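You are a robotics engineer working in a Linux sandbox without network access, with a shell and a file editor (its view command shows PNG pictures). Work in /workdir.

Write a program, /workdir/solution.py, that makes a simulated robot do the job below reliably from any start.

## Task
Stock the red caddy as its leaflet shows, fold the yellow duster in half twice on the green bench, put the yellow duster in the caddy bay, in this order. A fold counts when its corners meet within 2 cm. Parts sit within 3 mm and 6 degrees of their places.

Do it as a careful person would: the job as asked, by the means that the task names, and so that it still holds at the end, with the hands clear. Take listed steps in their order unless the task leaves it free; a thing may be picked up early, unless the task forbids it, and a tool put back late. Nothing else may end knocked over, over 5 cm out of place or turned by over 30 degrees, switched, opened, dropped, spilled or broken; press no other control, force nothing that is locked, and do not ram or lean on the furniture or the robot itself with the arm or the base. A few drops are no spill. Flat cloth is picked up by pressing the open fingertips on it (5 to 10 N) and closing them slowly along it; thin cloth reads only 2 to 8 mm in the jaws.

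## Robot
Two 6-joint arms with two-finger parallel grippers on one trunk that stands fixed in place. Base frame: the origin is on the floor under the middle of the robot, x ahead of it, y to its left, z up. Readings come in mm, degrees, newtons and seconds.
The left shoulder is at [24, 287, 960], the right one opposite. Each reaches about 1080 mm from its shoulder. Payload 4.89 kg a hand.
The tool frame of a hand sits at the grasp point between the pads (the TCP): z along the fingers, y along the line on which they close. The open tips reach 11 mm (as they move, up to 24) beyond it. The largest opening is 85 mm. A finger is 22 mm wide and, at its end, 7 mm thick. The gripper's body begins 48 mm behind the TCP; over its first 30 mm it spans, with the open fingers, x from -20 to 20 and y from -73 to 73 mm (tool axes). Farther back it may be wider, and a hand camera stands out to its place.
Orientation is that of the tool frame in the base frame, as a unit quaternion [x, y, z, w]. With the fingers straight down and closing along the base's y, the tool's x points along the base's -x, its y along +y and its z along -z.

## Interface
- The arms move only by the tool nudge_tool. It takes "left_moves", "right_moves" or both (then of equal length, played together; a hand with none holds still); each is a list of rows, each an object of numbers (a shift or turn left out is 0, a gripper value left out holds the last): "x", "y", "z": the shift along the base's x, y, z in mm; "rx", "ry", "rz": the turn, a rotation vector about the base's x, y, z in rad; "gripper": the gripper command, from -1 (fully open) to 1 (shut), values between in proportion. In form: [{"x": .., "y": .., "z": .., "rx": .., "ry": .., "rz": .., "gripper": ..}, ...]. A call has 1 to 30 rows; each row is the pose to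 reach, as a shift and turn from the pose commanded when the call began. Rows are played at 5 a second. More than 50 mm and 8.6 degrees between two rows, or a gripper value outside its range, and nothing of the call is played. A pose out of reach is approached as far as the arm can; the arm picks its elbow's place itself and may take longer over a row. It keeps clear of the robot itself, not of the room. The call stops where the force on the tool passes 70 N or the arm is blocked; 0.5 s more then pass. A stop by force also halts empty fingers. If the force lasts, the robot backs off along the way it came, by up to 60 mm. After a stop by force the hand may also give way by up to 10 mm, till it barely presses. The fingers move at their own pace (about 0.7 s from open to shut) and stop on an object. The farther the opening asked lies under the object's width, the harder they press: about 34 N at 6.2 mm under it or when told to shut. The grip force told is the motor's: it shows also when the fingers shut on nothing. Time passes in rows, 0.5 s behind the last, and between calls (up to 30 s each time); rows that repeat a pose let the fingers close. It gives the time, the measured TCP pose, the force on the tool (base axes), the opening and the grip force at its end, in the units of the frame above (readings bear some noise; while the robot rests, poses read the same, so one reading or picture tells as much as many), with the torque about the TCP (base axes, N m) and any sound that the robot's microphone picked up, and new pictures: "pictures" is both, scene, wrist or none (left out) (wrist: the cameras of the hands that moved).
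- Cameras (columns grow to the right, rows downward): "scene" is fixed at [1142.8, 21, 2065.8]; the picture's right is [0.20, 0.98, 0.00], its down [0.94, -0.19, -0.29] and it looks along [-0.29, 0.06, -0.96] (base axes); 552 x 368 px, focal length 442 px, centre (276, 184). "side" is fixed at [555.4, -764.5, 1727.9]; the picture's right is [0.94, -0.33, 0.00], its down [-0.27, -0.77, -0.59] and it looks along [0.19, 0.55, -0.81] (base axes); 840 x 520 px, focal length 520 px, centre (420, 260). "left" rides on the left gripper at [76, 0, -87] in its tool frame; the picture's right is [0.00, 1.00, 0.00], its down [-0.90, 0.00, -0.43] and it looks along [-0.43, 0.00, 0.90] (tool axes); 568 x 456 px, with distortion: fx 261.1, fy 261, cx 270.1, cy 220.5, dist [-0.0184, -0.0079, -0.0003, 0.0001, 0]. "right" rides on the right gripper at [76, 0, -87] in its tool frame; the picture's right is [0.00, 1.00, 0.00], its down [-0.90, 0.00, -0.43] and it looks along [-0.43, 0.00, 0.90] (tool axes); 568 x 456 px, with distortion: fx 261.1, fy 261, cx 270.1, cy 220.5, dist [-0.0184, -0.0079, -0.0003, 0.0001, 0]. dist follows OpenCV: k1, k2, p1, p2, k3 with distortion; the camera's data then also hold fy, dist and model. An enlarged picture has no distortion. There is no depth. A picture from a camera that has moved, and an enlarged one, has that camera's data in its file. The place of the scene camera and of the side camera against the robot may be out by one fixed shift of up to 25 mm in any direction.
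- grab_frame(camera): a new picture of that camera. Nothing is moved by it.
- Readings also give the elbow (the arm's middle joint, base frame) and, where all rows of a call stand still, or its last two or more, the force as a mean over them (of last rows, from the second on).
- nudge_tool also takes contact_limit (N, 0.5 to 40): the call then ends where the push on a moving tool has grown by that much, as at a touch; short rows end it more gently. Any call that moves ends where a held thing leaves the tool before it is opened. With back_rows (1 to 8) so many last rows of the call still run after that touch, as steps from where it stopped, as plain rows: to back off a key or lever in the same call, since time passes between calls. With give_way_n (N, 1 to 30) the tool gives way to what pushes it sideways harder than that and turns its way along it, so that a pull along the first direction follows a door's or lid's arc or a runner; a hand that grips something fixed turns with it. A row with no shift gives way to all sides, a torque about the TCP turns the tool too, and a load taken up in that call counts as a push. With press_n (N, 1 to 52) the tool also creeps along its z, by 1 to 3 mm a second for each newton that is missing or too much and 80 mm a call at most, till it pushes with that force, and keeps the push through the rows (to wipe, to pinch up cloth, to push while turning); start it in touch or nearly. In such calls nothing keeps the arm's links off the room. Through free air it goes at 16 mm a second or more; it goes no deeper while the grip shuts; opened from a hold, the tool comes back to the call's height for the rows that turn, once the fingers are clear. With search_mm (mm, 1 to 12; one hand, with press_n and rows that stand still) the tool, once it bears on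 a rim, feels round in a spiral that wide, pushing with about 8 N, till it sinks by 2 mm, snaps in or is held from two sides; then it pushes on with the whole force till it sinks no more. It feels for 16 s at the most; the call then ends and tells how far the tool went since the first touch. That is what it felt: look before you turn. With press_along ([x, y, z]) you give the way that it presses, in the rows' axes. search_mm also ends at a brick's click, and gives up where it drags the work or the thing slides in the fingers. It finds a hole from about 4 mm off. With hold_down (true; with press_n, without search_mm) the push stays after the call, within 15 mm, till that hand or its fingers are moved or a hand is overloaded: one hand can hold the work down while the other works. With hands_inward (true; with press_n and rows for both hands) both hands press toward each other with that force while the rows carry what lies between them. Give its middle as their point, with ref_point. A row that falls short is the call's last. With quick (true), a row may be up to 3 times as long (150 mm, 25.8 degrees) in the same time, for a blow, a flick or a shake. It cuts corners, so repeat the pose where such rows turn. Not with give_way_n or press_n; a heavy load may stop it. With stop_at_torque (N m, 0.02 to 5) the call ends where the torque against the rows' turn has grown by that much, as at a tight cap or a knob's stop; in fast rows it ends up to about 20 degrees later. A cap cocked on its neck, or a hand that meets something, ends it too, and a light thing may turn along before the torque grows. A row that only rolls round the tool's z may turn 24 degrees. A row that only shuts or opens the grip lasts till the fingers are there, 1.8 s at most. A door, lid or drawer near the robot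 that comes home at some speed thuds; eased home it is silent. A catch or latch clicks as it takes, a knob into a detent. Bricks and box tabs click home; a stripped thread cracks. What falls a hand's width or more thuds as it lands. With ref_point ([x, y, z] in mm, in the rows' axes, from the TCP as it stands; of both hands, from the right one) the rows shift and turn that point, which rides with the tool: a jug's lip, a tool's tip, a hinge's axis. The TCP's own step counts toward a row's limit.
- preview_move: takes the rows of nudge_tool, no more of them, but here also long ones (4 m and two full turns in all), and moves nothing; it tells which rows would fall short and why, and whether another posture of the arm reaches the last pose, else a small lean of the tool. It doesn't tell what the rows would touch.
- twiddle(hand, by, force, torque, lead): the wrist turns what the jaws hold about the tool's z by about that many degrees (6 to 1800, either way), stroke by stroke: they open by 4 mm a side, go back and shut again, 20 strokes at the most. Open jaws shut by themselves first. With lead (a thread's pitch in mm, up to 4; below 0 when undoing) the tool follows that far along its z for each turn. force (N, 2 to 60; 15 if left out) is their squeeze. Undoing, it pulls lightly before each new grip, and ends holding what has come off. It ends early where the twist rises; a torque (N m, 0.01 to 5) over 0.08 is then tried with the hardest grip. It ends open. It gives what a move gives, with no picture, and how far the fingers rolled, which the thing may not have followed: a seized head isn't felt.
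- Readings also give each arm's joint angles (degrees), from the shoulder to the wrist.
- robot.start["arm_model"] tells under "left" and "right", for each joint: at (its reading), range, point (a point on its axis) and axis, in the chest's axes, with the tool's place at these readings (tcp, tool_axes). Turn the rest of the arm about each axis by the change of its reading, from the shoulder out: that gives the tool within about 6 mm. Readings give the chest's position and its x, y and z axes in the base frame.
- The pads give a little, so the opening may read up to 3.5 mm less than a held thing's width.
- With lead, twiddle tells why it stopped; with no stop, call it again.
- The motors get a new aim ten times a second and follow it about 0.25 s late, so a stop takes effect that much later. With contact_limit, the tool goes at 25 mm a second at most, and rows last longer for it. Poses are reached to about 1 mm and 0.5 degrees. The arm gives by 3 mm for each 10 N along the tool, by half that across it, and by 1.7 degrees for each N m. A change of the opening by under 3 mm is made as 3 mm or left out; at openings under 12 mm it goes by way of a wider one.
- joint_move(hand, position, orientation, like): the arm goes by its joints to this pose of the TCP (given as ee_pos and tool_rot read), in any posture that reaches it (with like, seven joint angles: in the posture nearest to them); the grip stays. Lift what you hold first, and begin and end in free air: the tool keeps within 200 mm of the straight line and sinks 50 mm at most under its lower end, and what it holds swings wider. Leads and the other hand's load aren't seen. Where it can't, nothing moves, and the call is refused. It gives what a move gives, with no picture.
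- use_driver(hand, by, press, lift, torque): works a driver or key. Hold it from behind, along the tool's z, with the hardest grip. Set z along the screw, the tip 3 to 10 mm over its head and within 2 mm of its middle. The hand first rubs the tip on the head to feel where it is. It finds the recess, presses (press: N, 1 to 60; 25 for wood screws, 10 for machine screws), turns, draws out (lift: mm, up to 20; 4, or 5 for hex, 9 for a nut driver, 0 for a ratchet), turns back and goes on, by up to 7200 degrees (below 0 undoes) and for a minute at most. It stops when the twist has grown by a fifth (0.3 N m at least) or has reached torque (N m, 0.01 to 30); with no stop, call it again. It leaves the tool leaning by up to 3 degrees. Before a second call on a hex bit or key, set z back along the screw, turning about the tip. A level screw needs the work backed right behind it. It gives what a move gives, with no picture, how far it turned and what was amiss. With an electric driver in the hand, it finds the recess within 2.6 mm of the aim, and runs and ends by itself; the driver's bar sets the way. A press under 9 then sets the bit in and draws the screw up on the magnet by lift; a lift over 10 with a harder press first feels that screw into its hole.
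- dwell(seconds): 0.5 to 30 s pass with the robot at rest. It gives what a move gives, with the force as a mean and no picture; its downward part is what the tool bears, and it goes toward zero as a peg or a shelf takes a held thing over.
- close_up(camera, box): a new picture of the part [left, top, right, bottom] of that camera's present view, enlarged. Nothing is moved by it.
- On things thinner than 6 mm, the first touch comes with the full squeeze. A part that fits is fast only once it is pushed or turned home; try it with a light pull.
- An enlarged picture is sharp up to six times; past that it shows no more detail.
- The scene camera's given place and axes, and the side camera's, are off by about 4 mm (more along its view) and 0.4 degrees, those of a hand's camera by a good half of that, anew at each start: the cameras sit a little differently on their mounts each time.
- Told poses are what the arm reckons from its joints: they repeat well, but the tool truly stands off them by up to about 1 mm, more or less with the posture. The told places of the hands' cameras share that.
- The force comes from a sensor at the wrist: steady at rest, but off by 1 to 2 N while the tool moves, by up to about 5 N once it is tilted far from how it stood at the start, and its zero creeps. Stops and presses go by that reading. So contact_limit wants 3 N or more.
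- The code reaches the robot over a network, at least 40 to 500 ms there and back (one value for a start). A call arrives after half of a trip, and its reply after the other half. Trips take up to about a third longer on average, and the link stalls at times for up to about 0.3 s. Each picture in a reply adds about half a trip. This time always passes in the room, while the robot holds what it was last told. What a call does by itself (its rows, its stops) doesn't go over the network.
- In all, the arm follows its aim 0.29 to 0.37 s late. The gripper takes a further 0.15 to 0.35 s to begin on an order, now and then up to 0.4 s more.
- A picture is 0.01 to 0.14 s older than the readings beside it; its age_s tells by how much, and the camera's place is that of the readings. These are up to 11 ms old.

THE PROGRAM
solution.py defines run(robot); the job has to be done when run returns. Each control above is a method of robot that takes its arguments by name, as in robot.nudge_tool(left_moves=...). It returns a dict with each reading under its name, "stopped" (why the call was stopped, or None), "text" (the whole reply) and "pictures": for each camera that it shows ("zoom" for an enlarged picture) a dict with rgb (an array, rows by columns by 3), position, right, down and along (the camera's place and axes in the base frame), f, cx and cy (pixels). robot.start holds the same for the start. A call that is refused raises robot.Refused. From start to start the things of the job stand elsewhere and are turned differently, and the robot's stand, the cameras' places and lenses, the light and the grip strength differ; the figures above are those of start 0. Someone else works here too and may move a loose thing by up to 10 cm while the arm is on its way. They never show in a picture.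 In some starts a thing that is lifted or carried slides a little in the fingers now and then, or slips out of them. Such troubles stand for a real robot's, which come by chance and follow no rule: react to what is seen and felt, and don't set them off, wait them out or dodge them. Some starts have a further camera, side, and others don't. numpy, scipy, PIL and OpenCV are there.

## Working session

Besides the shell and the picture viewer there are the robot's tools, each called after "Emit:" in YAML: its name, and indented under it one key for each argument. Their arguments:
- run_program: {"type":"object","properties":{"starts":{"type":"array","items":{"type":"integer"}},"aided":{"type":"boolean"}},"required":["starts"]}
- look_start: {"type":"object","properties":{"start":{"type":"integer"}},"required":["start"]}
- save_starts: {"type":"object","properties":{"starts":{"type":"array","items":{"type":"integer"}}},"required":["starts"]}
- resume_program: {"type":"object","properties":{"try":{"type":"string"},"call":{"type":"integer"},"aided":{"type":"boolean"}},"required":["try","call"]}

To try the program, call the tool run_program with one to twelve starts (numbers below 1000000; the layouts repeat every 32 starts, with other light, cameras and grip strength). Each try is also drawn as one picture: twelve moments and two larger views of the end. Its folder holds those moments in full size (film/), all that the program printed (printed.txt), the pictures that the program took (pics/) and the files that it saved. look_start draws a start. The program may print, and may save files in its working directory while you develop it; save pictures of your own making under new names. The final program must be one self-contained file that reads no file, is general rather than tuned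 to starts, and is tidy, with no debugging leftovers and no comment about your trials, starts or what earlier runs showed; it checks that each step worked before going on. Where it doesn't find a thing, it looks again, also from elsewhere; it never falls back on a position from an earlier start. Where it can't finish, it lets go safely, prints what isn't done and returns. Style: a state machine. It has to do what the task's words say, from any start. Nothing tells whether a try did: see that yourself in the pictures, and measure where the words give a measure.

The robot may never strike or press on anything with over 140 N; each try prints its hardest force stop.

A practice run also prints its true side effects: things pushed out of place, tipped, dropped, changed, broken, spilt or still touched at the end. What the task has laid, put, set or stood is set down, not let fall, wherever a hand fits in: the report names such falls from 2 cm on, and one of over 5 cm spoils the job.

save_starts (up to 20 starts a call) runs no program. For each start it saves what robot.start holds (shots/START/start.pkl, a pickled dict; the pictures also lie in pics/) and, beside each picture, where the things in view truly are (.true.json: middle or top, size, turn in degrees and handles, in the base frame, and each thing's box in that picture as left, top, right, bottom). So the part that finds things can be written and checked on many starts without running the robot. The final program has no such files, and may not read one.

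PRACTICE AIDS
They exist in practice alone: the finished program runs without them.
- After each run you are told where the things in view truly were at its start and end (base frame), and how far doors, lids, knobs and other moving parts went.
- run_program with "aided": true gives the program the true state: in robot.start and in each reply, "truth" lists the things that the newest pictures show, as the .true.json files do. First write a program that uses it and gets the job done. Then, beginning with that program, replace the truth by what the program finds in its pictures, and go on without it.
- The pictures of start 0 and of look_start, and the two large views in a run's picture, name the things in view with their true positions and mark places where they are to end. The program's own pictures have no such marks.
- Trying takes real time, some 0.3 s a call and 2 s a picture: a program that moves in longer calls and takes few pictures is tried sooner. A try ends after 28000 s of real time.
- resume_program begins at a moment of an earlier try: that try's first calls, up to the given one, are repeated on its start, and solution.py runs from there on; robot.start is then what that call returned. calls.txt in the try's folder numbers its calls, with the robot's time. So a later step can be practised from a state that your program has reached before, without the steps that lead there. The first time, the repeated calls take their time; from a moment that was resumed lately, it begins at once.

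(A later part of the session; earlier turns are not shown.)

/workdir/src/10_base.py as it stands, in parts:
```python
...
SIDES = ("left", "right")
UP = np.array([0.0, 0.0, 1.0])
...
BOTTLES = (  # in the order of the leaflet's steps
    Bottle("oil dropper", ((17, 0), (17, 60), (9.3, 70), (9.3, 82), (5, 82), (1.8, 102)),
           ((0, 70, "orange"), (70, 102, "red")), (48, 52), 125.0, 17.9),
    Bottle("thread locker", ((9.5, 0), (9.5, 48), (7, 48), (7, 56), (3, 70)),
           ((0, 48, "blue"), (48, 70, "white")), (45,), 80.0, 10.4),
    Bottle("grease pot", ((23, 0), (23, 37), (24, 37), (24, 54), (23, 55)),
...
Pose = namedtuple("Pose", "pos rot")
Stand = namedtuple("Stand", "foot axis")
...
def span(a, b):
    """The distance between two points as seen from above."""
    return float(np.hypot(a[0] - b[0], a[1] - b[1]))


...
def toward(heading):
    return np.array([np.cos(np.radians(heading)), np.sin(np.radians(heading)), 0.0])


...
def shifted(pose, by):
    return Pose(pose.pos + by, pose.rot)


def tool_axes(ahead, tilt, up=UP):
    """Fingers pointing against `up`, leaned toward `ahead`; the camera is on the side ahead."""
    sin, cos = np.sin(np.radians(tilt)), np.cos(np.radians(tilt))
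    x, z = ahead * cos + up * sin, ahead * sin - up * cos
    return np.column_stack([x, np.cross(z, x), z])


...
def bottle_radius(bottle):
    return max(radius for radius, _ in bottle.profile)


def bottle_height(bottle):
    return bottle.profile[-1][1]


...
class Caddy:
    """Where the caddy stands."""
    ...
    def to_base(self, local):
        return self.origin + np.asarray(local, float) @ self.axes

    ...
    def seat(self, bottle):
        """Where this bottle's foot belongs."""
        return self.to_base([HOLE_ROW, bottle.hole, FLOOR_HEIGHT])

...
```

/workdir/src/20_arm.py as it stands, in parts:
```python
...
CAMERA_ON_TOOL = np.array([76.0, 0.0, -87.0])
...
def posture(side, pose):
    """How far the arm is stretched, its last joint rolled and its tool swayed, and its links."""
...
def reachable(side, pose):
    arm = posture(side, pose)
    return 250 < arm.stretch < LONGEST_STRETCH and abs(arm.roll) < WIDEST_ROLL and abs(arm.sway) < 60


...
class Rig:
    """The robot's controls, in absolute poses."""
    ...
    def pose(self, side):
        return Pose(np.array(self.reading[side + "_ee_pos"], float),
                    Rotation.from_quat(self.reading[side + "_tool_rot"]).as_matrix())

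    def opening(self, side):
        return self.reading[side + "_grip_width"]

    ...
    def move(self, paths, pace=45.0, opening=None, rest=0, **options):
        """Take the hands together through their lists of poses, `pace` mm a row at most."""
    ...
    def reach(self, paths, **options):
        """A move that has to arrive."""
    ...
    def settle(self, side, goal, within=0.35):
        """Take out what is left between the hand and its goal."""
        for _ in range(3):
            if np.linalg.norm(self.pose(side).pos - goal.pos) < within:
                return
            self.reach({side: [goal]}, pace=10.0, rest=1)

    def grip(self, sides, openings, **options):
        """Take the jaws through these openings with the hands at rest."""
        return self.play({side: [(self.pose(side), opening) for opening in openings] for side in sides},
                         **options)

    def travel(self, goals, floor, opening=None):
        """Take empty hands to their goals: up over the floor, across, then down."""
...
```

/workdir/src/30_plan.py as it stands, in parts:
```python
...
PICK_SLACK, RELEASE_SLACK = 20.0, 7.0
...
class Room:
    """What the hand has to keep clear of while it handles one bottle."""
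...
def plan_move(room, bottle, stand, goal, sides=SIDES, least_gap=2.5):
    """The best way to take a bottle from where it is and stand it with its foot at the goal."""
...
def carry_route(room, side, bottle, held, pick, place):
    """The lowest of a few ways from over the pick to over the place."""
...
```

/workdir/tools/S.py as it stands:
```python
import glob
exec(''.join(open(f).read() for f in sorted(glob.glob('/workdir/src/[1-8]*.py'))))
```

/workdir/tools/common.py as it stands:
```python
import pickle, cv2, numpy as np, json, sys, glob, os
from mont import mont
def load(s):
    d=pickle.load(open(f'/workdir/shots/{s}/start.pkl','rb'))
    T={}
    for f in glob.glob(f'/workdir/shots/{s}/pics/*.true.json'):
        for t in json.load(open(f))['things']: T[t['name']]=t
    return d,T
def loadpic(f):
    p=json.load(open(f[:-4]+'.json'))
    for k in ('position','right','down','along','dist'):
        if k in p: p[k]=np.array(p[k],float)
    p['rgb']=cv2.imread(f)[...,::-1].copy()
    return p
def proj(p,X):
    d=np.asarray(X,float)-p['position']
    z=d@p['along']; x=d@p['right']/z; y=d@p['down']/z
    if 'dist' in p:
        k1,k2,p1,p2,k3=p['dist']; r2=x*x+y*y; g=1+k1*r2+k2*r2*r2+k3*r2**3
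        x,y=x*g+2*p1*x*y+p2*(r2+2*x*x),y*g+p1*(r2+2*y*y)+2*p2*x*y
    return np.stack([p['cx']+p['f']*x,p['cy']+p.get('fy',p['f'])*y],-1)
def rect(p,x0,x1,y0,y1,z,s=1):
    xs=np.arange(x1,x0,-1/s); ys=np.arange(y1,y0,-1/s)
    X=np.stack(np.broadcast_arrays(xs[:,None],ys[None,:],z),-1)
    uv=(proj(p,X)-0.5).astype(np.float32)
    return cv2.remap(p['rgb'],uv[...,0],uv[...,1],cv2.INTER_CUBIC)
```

View /tmp/a.png

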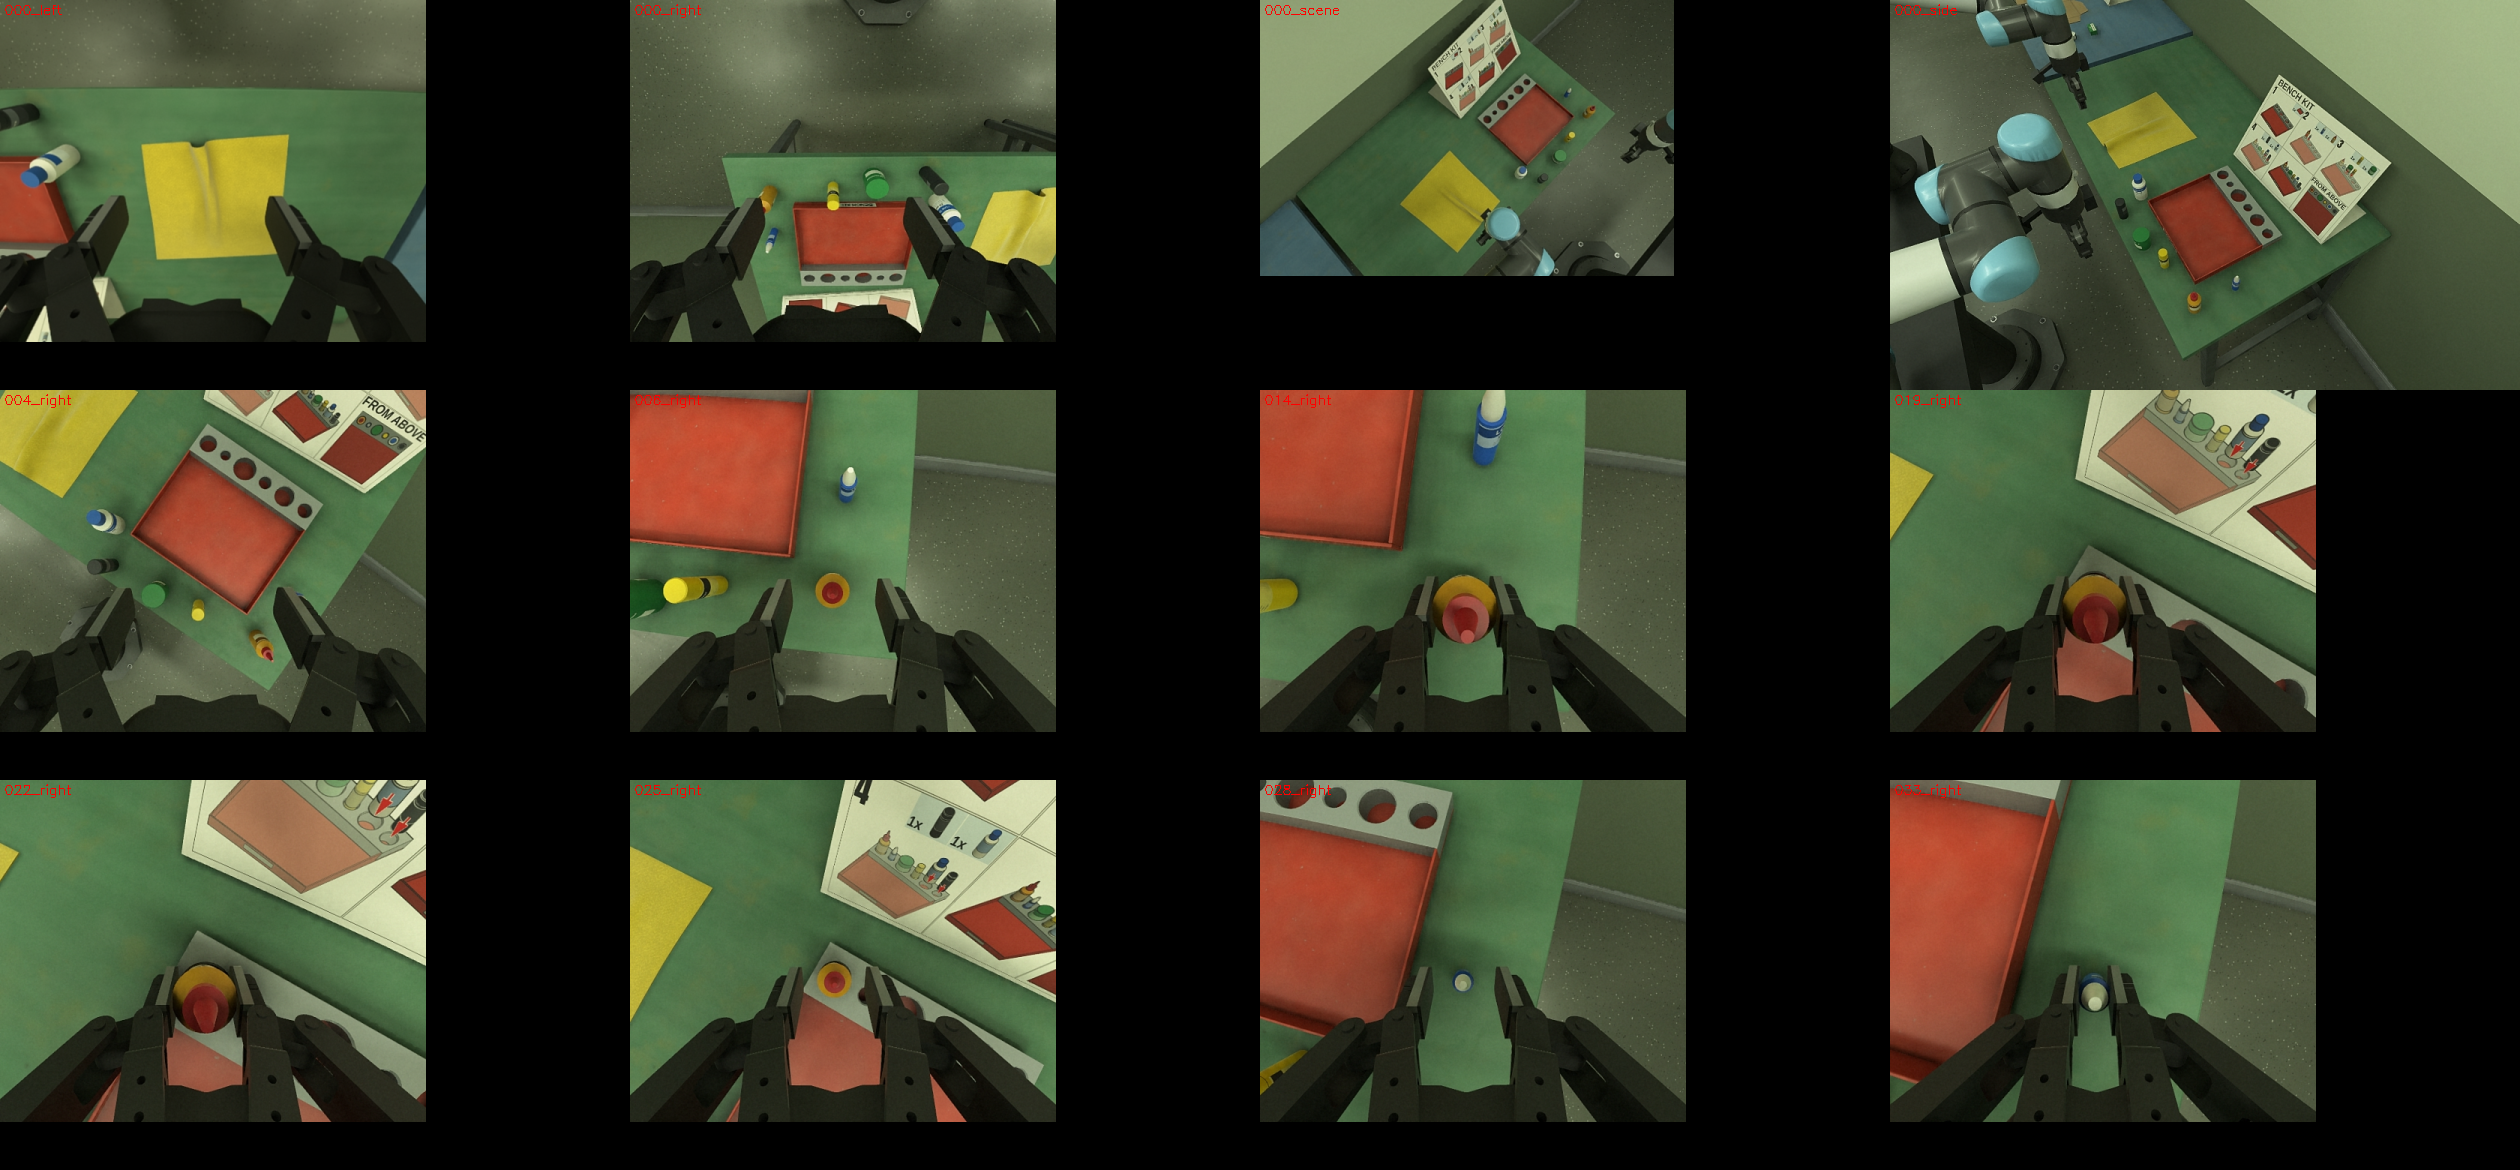

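```bash
cd /workdir; python3 - <<'E'
import json
L=json.load(open('runs/012_start19/log.json'))
print([l['tag'] for l in L])
for t in L[-2]['truth']: print(t)
E
cat runs/012_start19/printed.txt | cut -c1-260; cat runs/013_start19/printed.txt | cut -c1-400; cat runs/012_start10/printed.txt | cut -c1-260; cat runs/011_start0/printed.txt | cut -c1-260; cat exp/a3.py; cat tools/lay.py; nproc
```

```text
['start', 'survey', 'hover oil dropper', 'grasp oil dropper', 'over oil dropper', 'in oil dropper', 'after oil dropper', 'hover thread locker', 'grasp thread locker', 'over thread locker', 'in thread locker', 'after thread locker', 'hover grease pot', 'grasp grease pot', 'over grease pot', 'in grease pot', 'after grease pot', 'hover sealant stick', 'grasp sealant stick', 'over sealant stick', 'in sealant stick', 'after sealant stick', 'hover leak tester', 'grasp leak tester']
{'name': 'oil dropper', 'centre': [1014.0, -16.0, 795.0], 'size': [34.0, 34.0, 102.0], 'yaw': -105.0, 'tilt': 0, 'foot_top_z': [744.0, 846.0]}
{'name': 'thread locker', 'centre': [1014.0, -60.0, 779.0], 'size': [19.0, 19.0, 70.0], 'yaw': 73.0, 'tilt': 0, 'foot_top_z': [744.0, 814.0]}
{'name': 'grease pot', 'centre': [1014.0, -111.0, 771.0], 'size': [48.0, 48.0, 55.0], 'yaw': 136.0, 'tilt': 0, 'foot_top_z': [744.0, 799.0]}
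{'name': 'sealant stick', 'centre': [1014.0, -163.0, 781.0], 'size': [24.0, 24.0, 75.0], 'yaw': 148.0, 'tilt': 0, 'foot_top_z': [744.0, 819.0]}
{'name': 'leak tester', 'centre': [857.0, 99.0, 787.0], 'size': [40.0, 40.0, 94.0], 'yaw': 91.0, 'tilt': 0, 'foot_top_z': [740.0, 834.0]}
{'name': 'graphite puffer', 'centre': [727.0, -79.0, 778.0], 'size': [29.0, 29.0, 76.0], 'yaw': 12.0, 'tilt': 0, 'foot_top_z': [740.0, 816.0]}
{'name': 'yellow duster', 'centre': [884.0, 300.0, 742.0], 'corners': [[783.0, 134.0, 741.0], [1069.0, 204.0, 741.0], [978.0, 486.0, 741.0], [702.0, 380.0, 741.0]], 'top_z': 770.0, 'own_corners': [[702.0, 380.0, 741.0], [783.0, 134.0, 741.0], [1069.0, 204.0, 741.0], [978.0, 486.0, 741.0]], 'lies_open': 0.94}
{'name': 'green bench', 'top': [996.0, 160.0, 740.0], 'size': [1180.0, 680.0], 'yaw': -90.0}
{'name': 'caddy bay', 'top': [873.0, -140.0, 744.0], 'size': [292.0, 213.0], 'yaw': -90.0}
{'name': 'red caddy', 'centre': [906.0, -140.0, 753.0], 'size': [300.0, 286.0, 26.0], 'yaw': -90.0, 'tilt': 0, 'foot_top_z': [740.0, 766.0]}
{'name': 'caddy leaflet', 'centre': [1201.0, -105.0, 873.0], 'size': [420.0, 193.0, 265.0], 'yaw': -87.0, 'tilt': 0, 'foot_top_z': [740.0, 1005.0]}
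oil dropper right Grasp(tilt=42, height=52, depth=6.0) err [ 0.5 -0.2  0. ] [0.4 1.  0. ] w 33.5 41.2 [ 1.1 -1.4  1.1] [697.0, -192.0, 791.0] [ 697. -193.  740.]
  over None w 33.5 [ 1.  -1.1  0.4] [1014.0, -15.0, 825.0] 0 [1014.  -15.  744.] [ 0.2  0.6 -0.2] [0.  0.1 0. ]
  down stopped in row 9 (right hand): the force [ 0.1 -0.7  0.3] [ 1.6 -1.3  2.4] [1014.0, -16.0, 795.0] 0
  end [1014.0, -16.0, 795.0] 0 35.7
thread locker right Grasp(tilt=42, height=45, depth=6.0) err [0.1 0.1 0.4] [0.1 0.2 0.1] w 18.3 42.1 [ 1.  -0.6  1.4] [747.0, 105.0, 775.0] [747. 105. 740.]
  over None w 18.3 [ 0.7 -0.4  1.1] [1014.0, -60.0, 808.0] 0 [1014.  -60.  744.] [ 0.1 -0.1 -0.2] [ 0.2  0.1 -0.2]
  down stopped in row 9 (right hand): the force [0.3 0.1 0.3] [ 1.1 -0.2  2.6] [1014.0, -60.0, 779.0] 0
  end [1014.0, -60.0, 779.0] 0 61.5
grease pot right Grasp(tilt=36, height=46, depth=6.0) err [ 0.4 -0.1  0. ] [0.4 0.1 0.1] w 47.2 40.3 [ 1.2 -1.2  3.9] [734.0, -391.0, 767.0] [ 734.  -391.   739.5]
  over None w 47.2 [ 0.8 -0.9  0.3] [1014.0, -110.0, 802.0] 0 [1014.  -110.3  744. ] [-0.3  0.9  0.5] [-0.   0.   0.1]
  down None [ 0.5 -0.   0.2] [1.1 1.5 5.6] [1014.0, -111.0, 772.0] 1
  end [1014.0, -111.0, 771.0] 0 89.7
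sealant stick right Grasp(tilt=42, height=64, depth=6.0) err [ 0.2 -0.1  0.4] [-0.2 -0.1 -0.1] w 23.8 40.6 [ 0.8 -1.   1.6] [698.0, -127.0, 777.0] [ 698.  -127.   739.5]
  over None w 23.8 [ 0.4 -0.6  0.9] [1014.0, -163.0, 812.0] 1 [1014. -163.  744.] [-0.2 -0.   0.2] [-0.4  0.3 -0.3]
  down None [ 0.1  0.4 -0.4] [ 0.2 -0.3  4.8] [1014.0, -163.0, 781.0] 0
  end [1014.0, -163.0, 781.0] 0 113.2
leak tester right Grasp(tilt=30, height=52, depth=6.0) err [0.2 0.2 0.4] [0.5 0.3 0.6] w 40.2 40.3 [ 0.9 -0.5  1.2] [858.0, 99.0, 787.0] [857.  99. 740.]
Traceback (most recent call last):
  File "solution.py", line 544, in run
    rig.settle(s,route[-1]); look(s,'over '+b.name)
    ~~~~~~~~~~^^^^^^^^^^^^^
  File "solution.py", line 364, in settle
    self.reach({side: [goal]}, pace=10.0, rest=1)
    ~~~~~~~~~~^^^^^^^^^^^^^^^^^^^^^^^^^^^^^^^^^^^
  File "solution.py", line 354, in reach
    raise Setback(stop)
<run_path>.Setback: stopped in row 2 (right hand): the held thing left the tool; the commanded pose is now the measured one
stopped in row 11 (right hand): the held thing left the tool; the commanded pose is now the measured one
{'right_ee_pos': [896.1, -33.1, 834.6], 'right_tool_rot': [0.864, 0.431, 0.231, -0.119], 'right_force': [0.4, 1.6, 1.5], 'right_wrist_torque': [0.01, 0.2, 0.11], 'right_grip_width': 26.5, 'right_grip_force': 42.6, 'right_joint angles': [11.3, 58.9, 0.0, 57.7, 139.7, 70.2, 142.3], 'right_elbow': [415.0, -342.0, 1180.0], "right joints allow a turn about the tool's z of": [30.0, -310.0]}
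clock: 128.6
left_ee_pos: [519.7, 480.5, 1049.9]
left_tool_rot: [0.0, 1.0, -0.001, 0.0]
left_force: [0.0, 0.7, 0.1]
left_wrist_torque: [-0.08, 0.0, 0.0]
left_grip_width: 85.0
left_grip_force: 0.0
left_joint angles: [-24.3, -5.0, 0.0, 108.5, 103.5, 90.0, -24.3]
left_elbow: [29.0, 398.0, 1383.1]
right
[('oil dropper', [1014.0, -16.0, 795.0], 0), ('thread locker', [1014.0, -60.0, 779.0], 0), ('grease pot', [1014.0, -111.0, 771.0], 0), ('sealant stick', [1014.0, -163.0, 781.0], 0), ('leak tester', [918.0, 1.0, 795.0], 61), ('graphite puffer', [727.0, -79.0, 778.0], 0), ('yellow duster', [884.0, 300.0, 742.0], None), ('green bench', [996.0, 160.0, 740.0], None), ('caddy bay', [873.0, -140.0, 744.0
[('oil dropper', [1014.0, -16.0, 795.0], 0), ('thread locker', [1014.0, -60.0, 779.0], 0), ('grease pot', [1014.0, -111.0, 771.0], 0), ('sealant stick', [1014.0, -163.0, 781.0], 0), ('leak tester', [918.0, 1.0, 795.0], 61), ('graphite puffer', [727.0, -79.0, 778.0], 0), ('yellow duster', [884.0, 300.0, 742.0], None), ('green bench', [996.0, 160.0, 740.0], None), ('caddy bay', [873.0, -140.0, 744.0
[('oil dropper', [1014.0, -16.0, 795.0], 0), ('thread locker', [1014.0, -60.0, 779.0], 0), ('grease pot', [1014.0, -111.0, 771.0], 0), ('sealant stick', [1014.0, -163.0, 781.0], 0), ('leak tester', [918.0, 2.0, 795.0], 60), ('graphite puffer', [727.0, -79.0, 778.0], 0), ('yellow duster', [884.0, 300.0, 742.0], None), ('green bench', [996.0, 160.0, 740.0], None), ('caddy bay', [873.0, -140.0, 744.0
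oil dropper left Grasp(tilt=30, height=48, depth=6.0) err [ 0.1 -0.3  0.6] [-0.4  0.6  0.4] w 33.6 22.6 [ 2.9 -0.5 -0.2] [650.0, -168.0, 791.0] [ 650. -168.  740.]
Traceback (most recent call last):
  File "solution.py", line 544, in run
    rig.settle(s,route[-1]); look(s,'over '+b.name)
    ~~~~~~~~~~^^^^^^^^^^^^^
  File "solution.py", line 364, in settle
    self.reach({side: [goal]}, pace=10.0, rest=1)
    ~~~~~~~~~~^^^^^^^^^^^^^^^^^^^^^^^^^^^^^^^^^^^
  File "solution.py", line 357, in reach
    raise Setback(f"the {side} hand fell short")
<run_path>.Setback: the left hand fell short
dict_keys(['oil dropper', 'thread locker', 'grease pot', 'sealant stick', 'leak tester', 'graphite puffer', 'yellow duster', 'green bench', 'caddy bay'])
def run(robot):
    rig=Rig(robot); M=np.array([760,90,800.])
    rig.travel({'left':Pose(M+[0,170,60],tool_axes(toward(100),0)),'right':Pose(M+[-60,-170,60],tool_axes(toward(-80),0))},850,opening=45)
    def ok(hd,sep,tilt,dl=0,dr=0):
        d=toward(hd); mv={}
        for s,g,e in (('left',1,dl),('right',-1,dr)):
            rot=tool_axes(toward(heading_of(g*d)+e),0); rot=turn(left_of(g*d),tilt)@rot
            far=Pose(M+g*d*170+[0,0,24]-24*rot[:,2]-[0,0,48],rot); near=Pose(M+g*d*sep/2+[0,0,24]-24*rot[:,2]-[0,0,48],rot)
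            mv[s+'_moves']=[rig.row(rig.pose(s),p,None) for p in (blend(rig.pose(s),far,.5),far,blend(far,near,.5),near)]
        return robot.preview_move(**mv)['text']
    for hd in (100,125,145,170,70,45):
        for tilt in (0,6,12):
            res=[(sep,ok(hd,sep,tilt)) for sep in (110,125,140)]
            print(hd,tilt,[(s,'ok' if 'every row' in t else 'NO') for s,t in res],res[0][1][:150].replace('\n',' ') if tilt==0 else '')
from common import *
from S import *
np.set_printoptions(precision=0, suppress=True, linewidth=200)
for s in range(22):
    d,T=load(s); c=np.array(T['yellow duster']['own_corners']); bay=np.array(T['caddy bay']['top']); e=T['green bench']['top'][0]-340
    near=[(b.name[:4],int(T[b.name]['centre'][0]),int(T[b.name]['centre'][1])) for b in BOTTLES if b.name in T and T[b.name]['centre'][1]>bay[1]+130]
    print(s,'edge',e,'cadleft',bay[1]+150,'c0',c[0,:2],'c1',c[1,:2],'hd',round(heading_of(c[2]+c[3]-c[0]-c[1])),near)
2
```

```bash
cd /workdir; cat > exp/a4.py <<'E'
np.set_printoptions(precision=1, suppress=True, linewidth=200)
import json
PARK={'left':Pose(np.array([480,520,1050.]),tool_axes(toward(180),0)),'right':Pose(np.array([440,-560,1050.]),tool_axes(toward(180),0))}
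def run(robot):
    rig=Rig(robot); T={}; log=[]
    def see(r,tag):
        for t in r.get('truth') or []: T[t['name']]=t
        log.append(dict(tag=tag,truth=r.get('truth'),pose={s:[rig.pose(s).pos.tolist(),rig.pose(s).rot.tolist(),rig.opening(s)] for s in SIDES}))
        json.dump(log,open('log.json','w'))
        return r
    def look(side,tag): return see(robot.grab_frame(camera=side),side+' '+tag)['pictures'][side]
    see(robot.start,'start')
    cad=Caddy(*T['caddy bay']['top'][:2],0); edge=T['green bench']['top'][0]-340
    cur=['left']
    def use(s):
        if cur[0]!=s: rig.travel({cur[0]:PARK[cur[0]]},900); cur[0]=s
    use('right')
    for loc,hd in (([-70,-20,400],-80),([-70,20,400],100),([60,0,270],45)):
        rot=tool_axes(toward(hd),25.5); p=Pose(cad.to_base(loc)-rot@CAMERA_ON_TOOL,rot)
        a=posture('right',p); st=None
        try: rig.travel({'right':p},900,opening=85)
        except Setback as e: st=e
        if st or not reachable('right',p): print('view',hd,a[:3],st)
        look('right','survey')
    for b in BOTTLES:
      try:
        st={k:Stand(np.array(T[k.name]['centre'])-UP*bottle_height(k)/2,UP) for k in BOTTLES}
        room=Room(cad,{k:v for k,v in st.items() if k!=b},edge)
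        p=plan_move(room,b,st[b],cad.seat(b),['right']) or plan_move(room,b,st[b],cad.seat(b))
        if not p: print('noplan',b.name); continue
        s=p.side; w=2*bottle_radius(b); use(s)
        rig.travel({s:shifted(p.pick,UP*(bottle_height(b)+40-p.grasp.height))},860,opening=w+PICK_SLACK); look(s,'hover '+b.name)
        now=np.array(T[b.name]['centre'])-UP*bottle_height(b)/2
        if span(now,st[b].foot)>2:
            print('MOVED',b.name,now-st[b].foot); st[b]=Stand(now,UP)
            p=plan_move(room,b,st[b],cad.seat(b),[s])
            rig.travel({s:shifted(p.pick,UP*(bottle_height(b)+40-p.grasp.height))},860,opening=w+PICK_SLACK); look(s,'hover '+b.name)
        rig.reach({s:[p.pick]},pace=20); rig.settle(s,p.pick); look(s,'pick '+b.name)
        rig.grip([s],[w+8,w+2,w-3,0,0,0]); look(s,'grasp '+b.name)
        inhand=lambda:(np.array(T[b.name]['centre'])-rig.pose(s).pos)@rig.pose(s).rot
        h0=inhand(); w0=rig.opening(s)
        if span(T[b.name]['centre'],st[b].foot)>2: print('MOVED2',b.name,T[b.name]['centre']-st[b].foot)
        held=Stand((st[b].foot-p.pick.pos)@p.pick.rot,UP@p.pick.rot)
        route=carry_route(room,s,b,held,p.pick,p.place)
        stop=rig.move({s:route},pace=30,rest=1); look(s,'over '+b.name); d=inhand()-h0
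        if stop or np.abs(d).max()>1.8 or T[b.name]['tilt']>1: print(b.name[:5],s,tuple(p.grasp),'SLID',stop and stop[:60],d,'tilt',T[b.name]['tilt'],'w',w0,rig.opening(s),rig.reading[s+'_grip_force'],T[b.name]['centre'])
        if stop:
            look('scene','lost'); robot.dwell(seconds=1); look(s,'lost '+b.name); print('  later',T[b.name]['centre'],T[b.name]['tilt'],rig.opening(s))
            if rig.opening(s)>5: rig.move({s:[shifted(rig.pose(s),-UP*(T[b.name]['foot_top_z'][0]-738))]},pace=4,contact_limit=5)
            rig.grip([s],[w+10]*4); rig.move({s:[shifted(rig.pose(s),UP*90)]},pace=20); look(s,'dropped '+b.name); print('  dropped',T[b.name]['centre'],T[b.name]['tilt']); continue
        stop=rig.move({s:[shifted(p.place,-3*UP)]},pace=4,contact_limit=6); d=inhand()
        rig.grip([s],[w+RELEASE_SLACK]*3)
        rig.reach({s:[shifted(p.place,UP*(bottle_height(b)+40-p.grasp.height))]},pace=25); look(s,'after '+b.name)
        e=T[b.name]['centre']-cad.seat(b)-UP*bottle_height(b)/2
        if np.abs(e).max()>2 or T[b.name]['tilt']>2: print('  end',b.name,e,T[b.name]['tilt'],stop)
      except Setback as e: print('setback',b.name,e); return
    rig.travel({s:PARK[s]},900); look('scene','end'); print('force',max(rig.reading[h+'_grip_force'] for h in SIDES))
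E
./mk exp/a4.py
```

```text
(no output)
```

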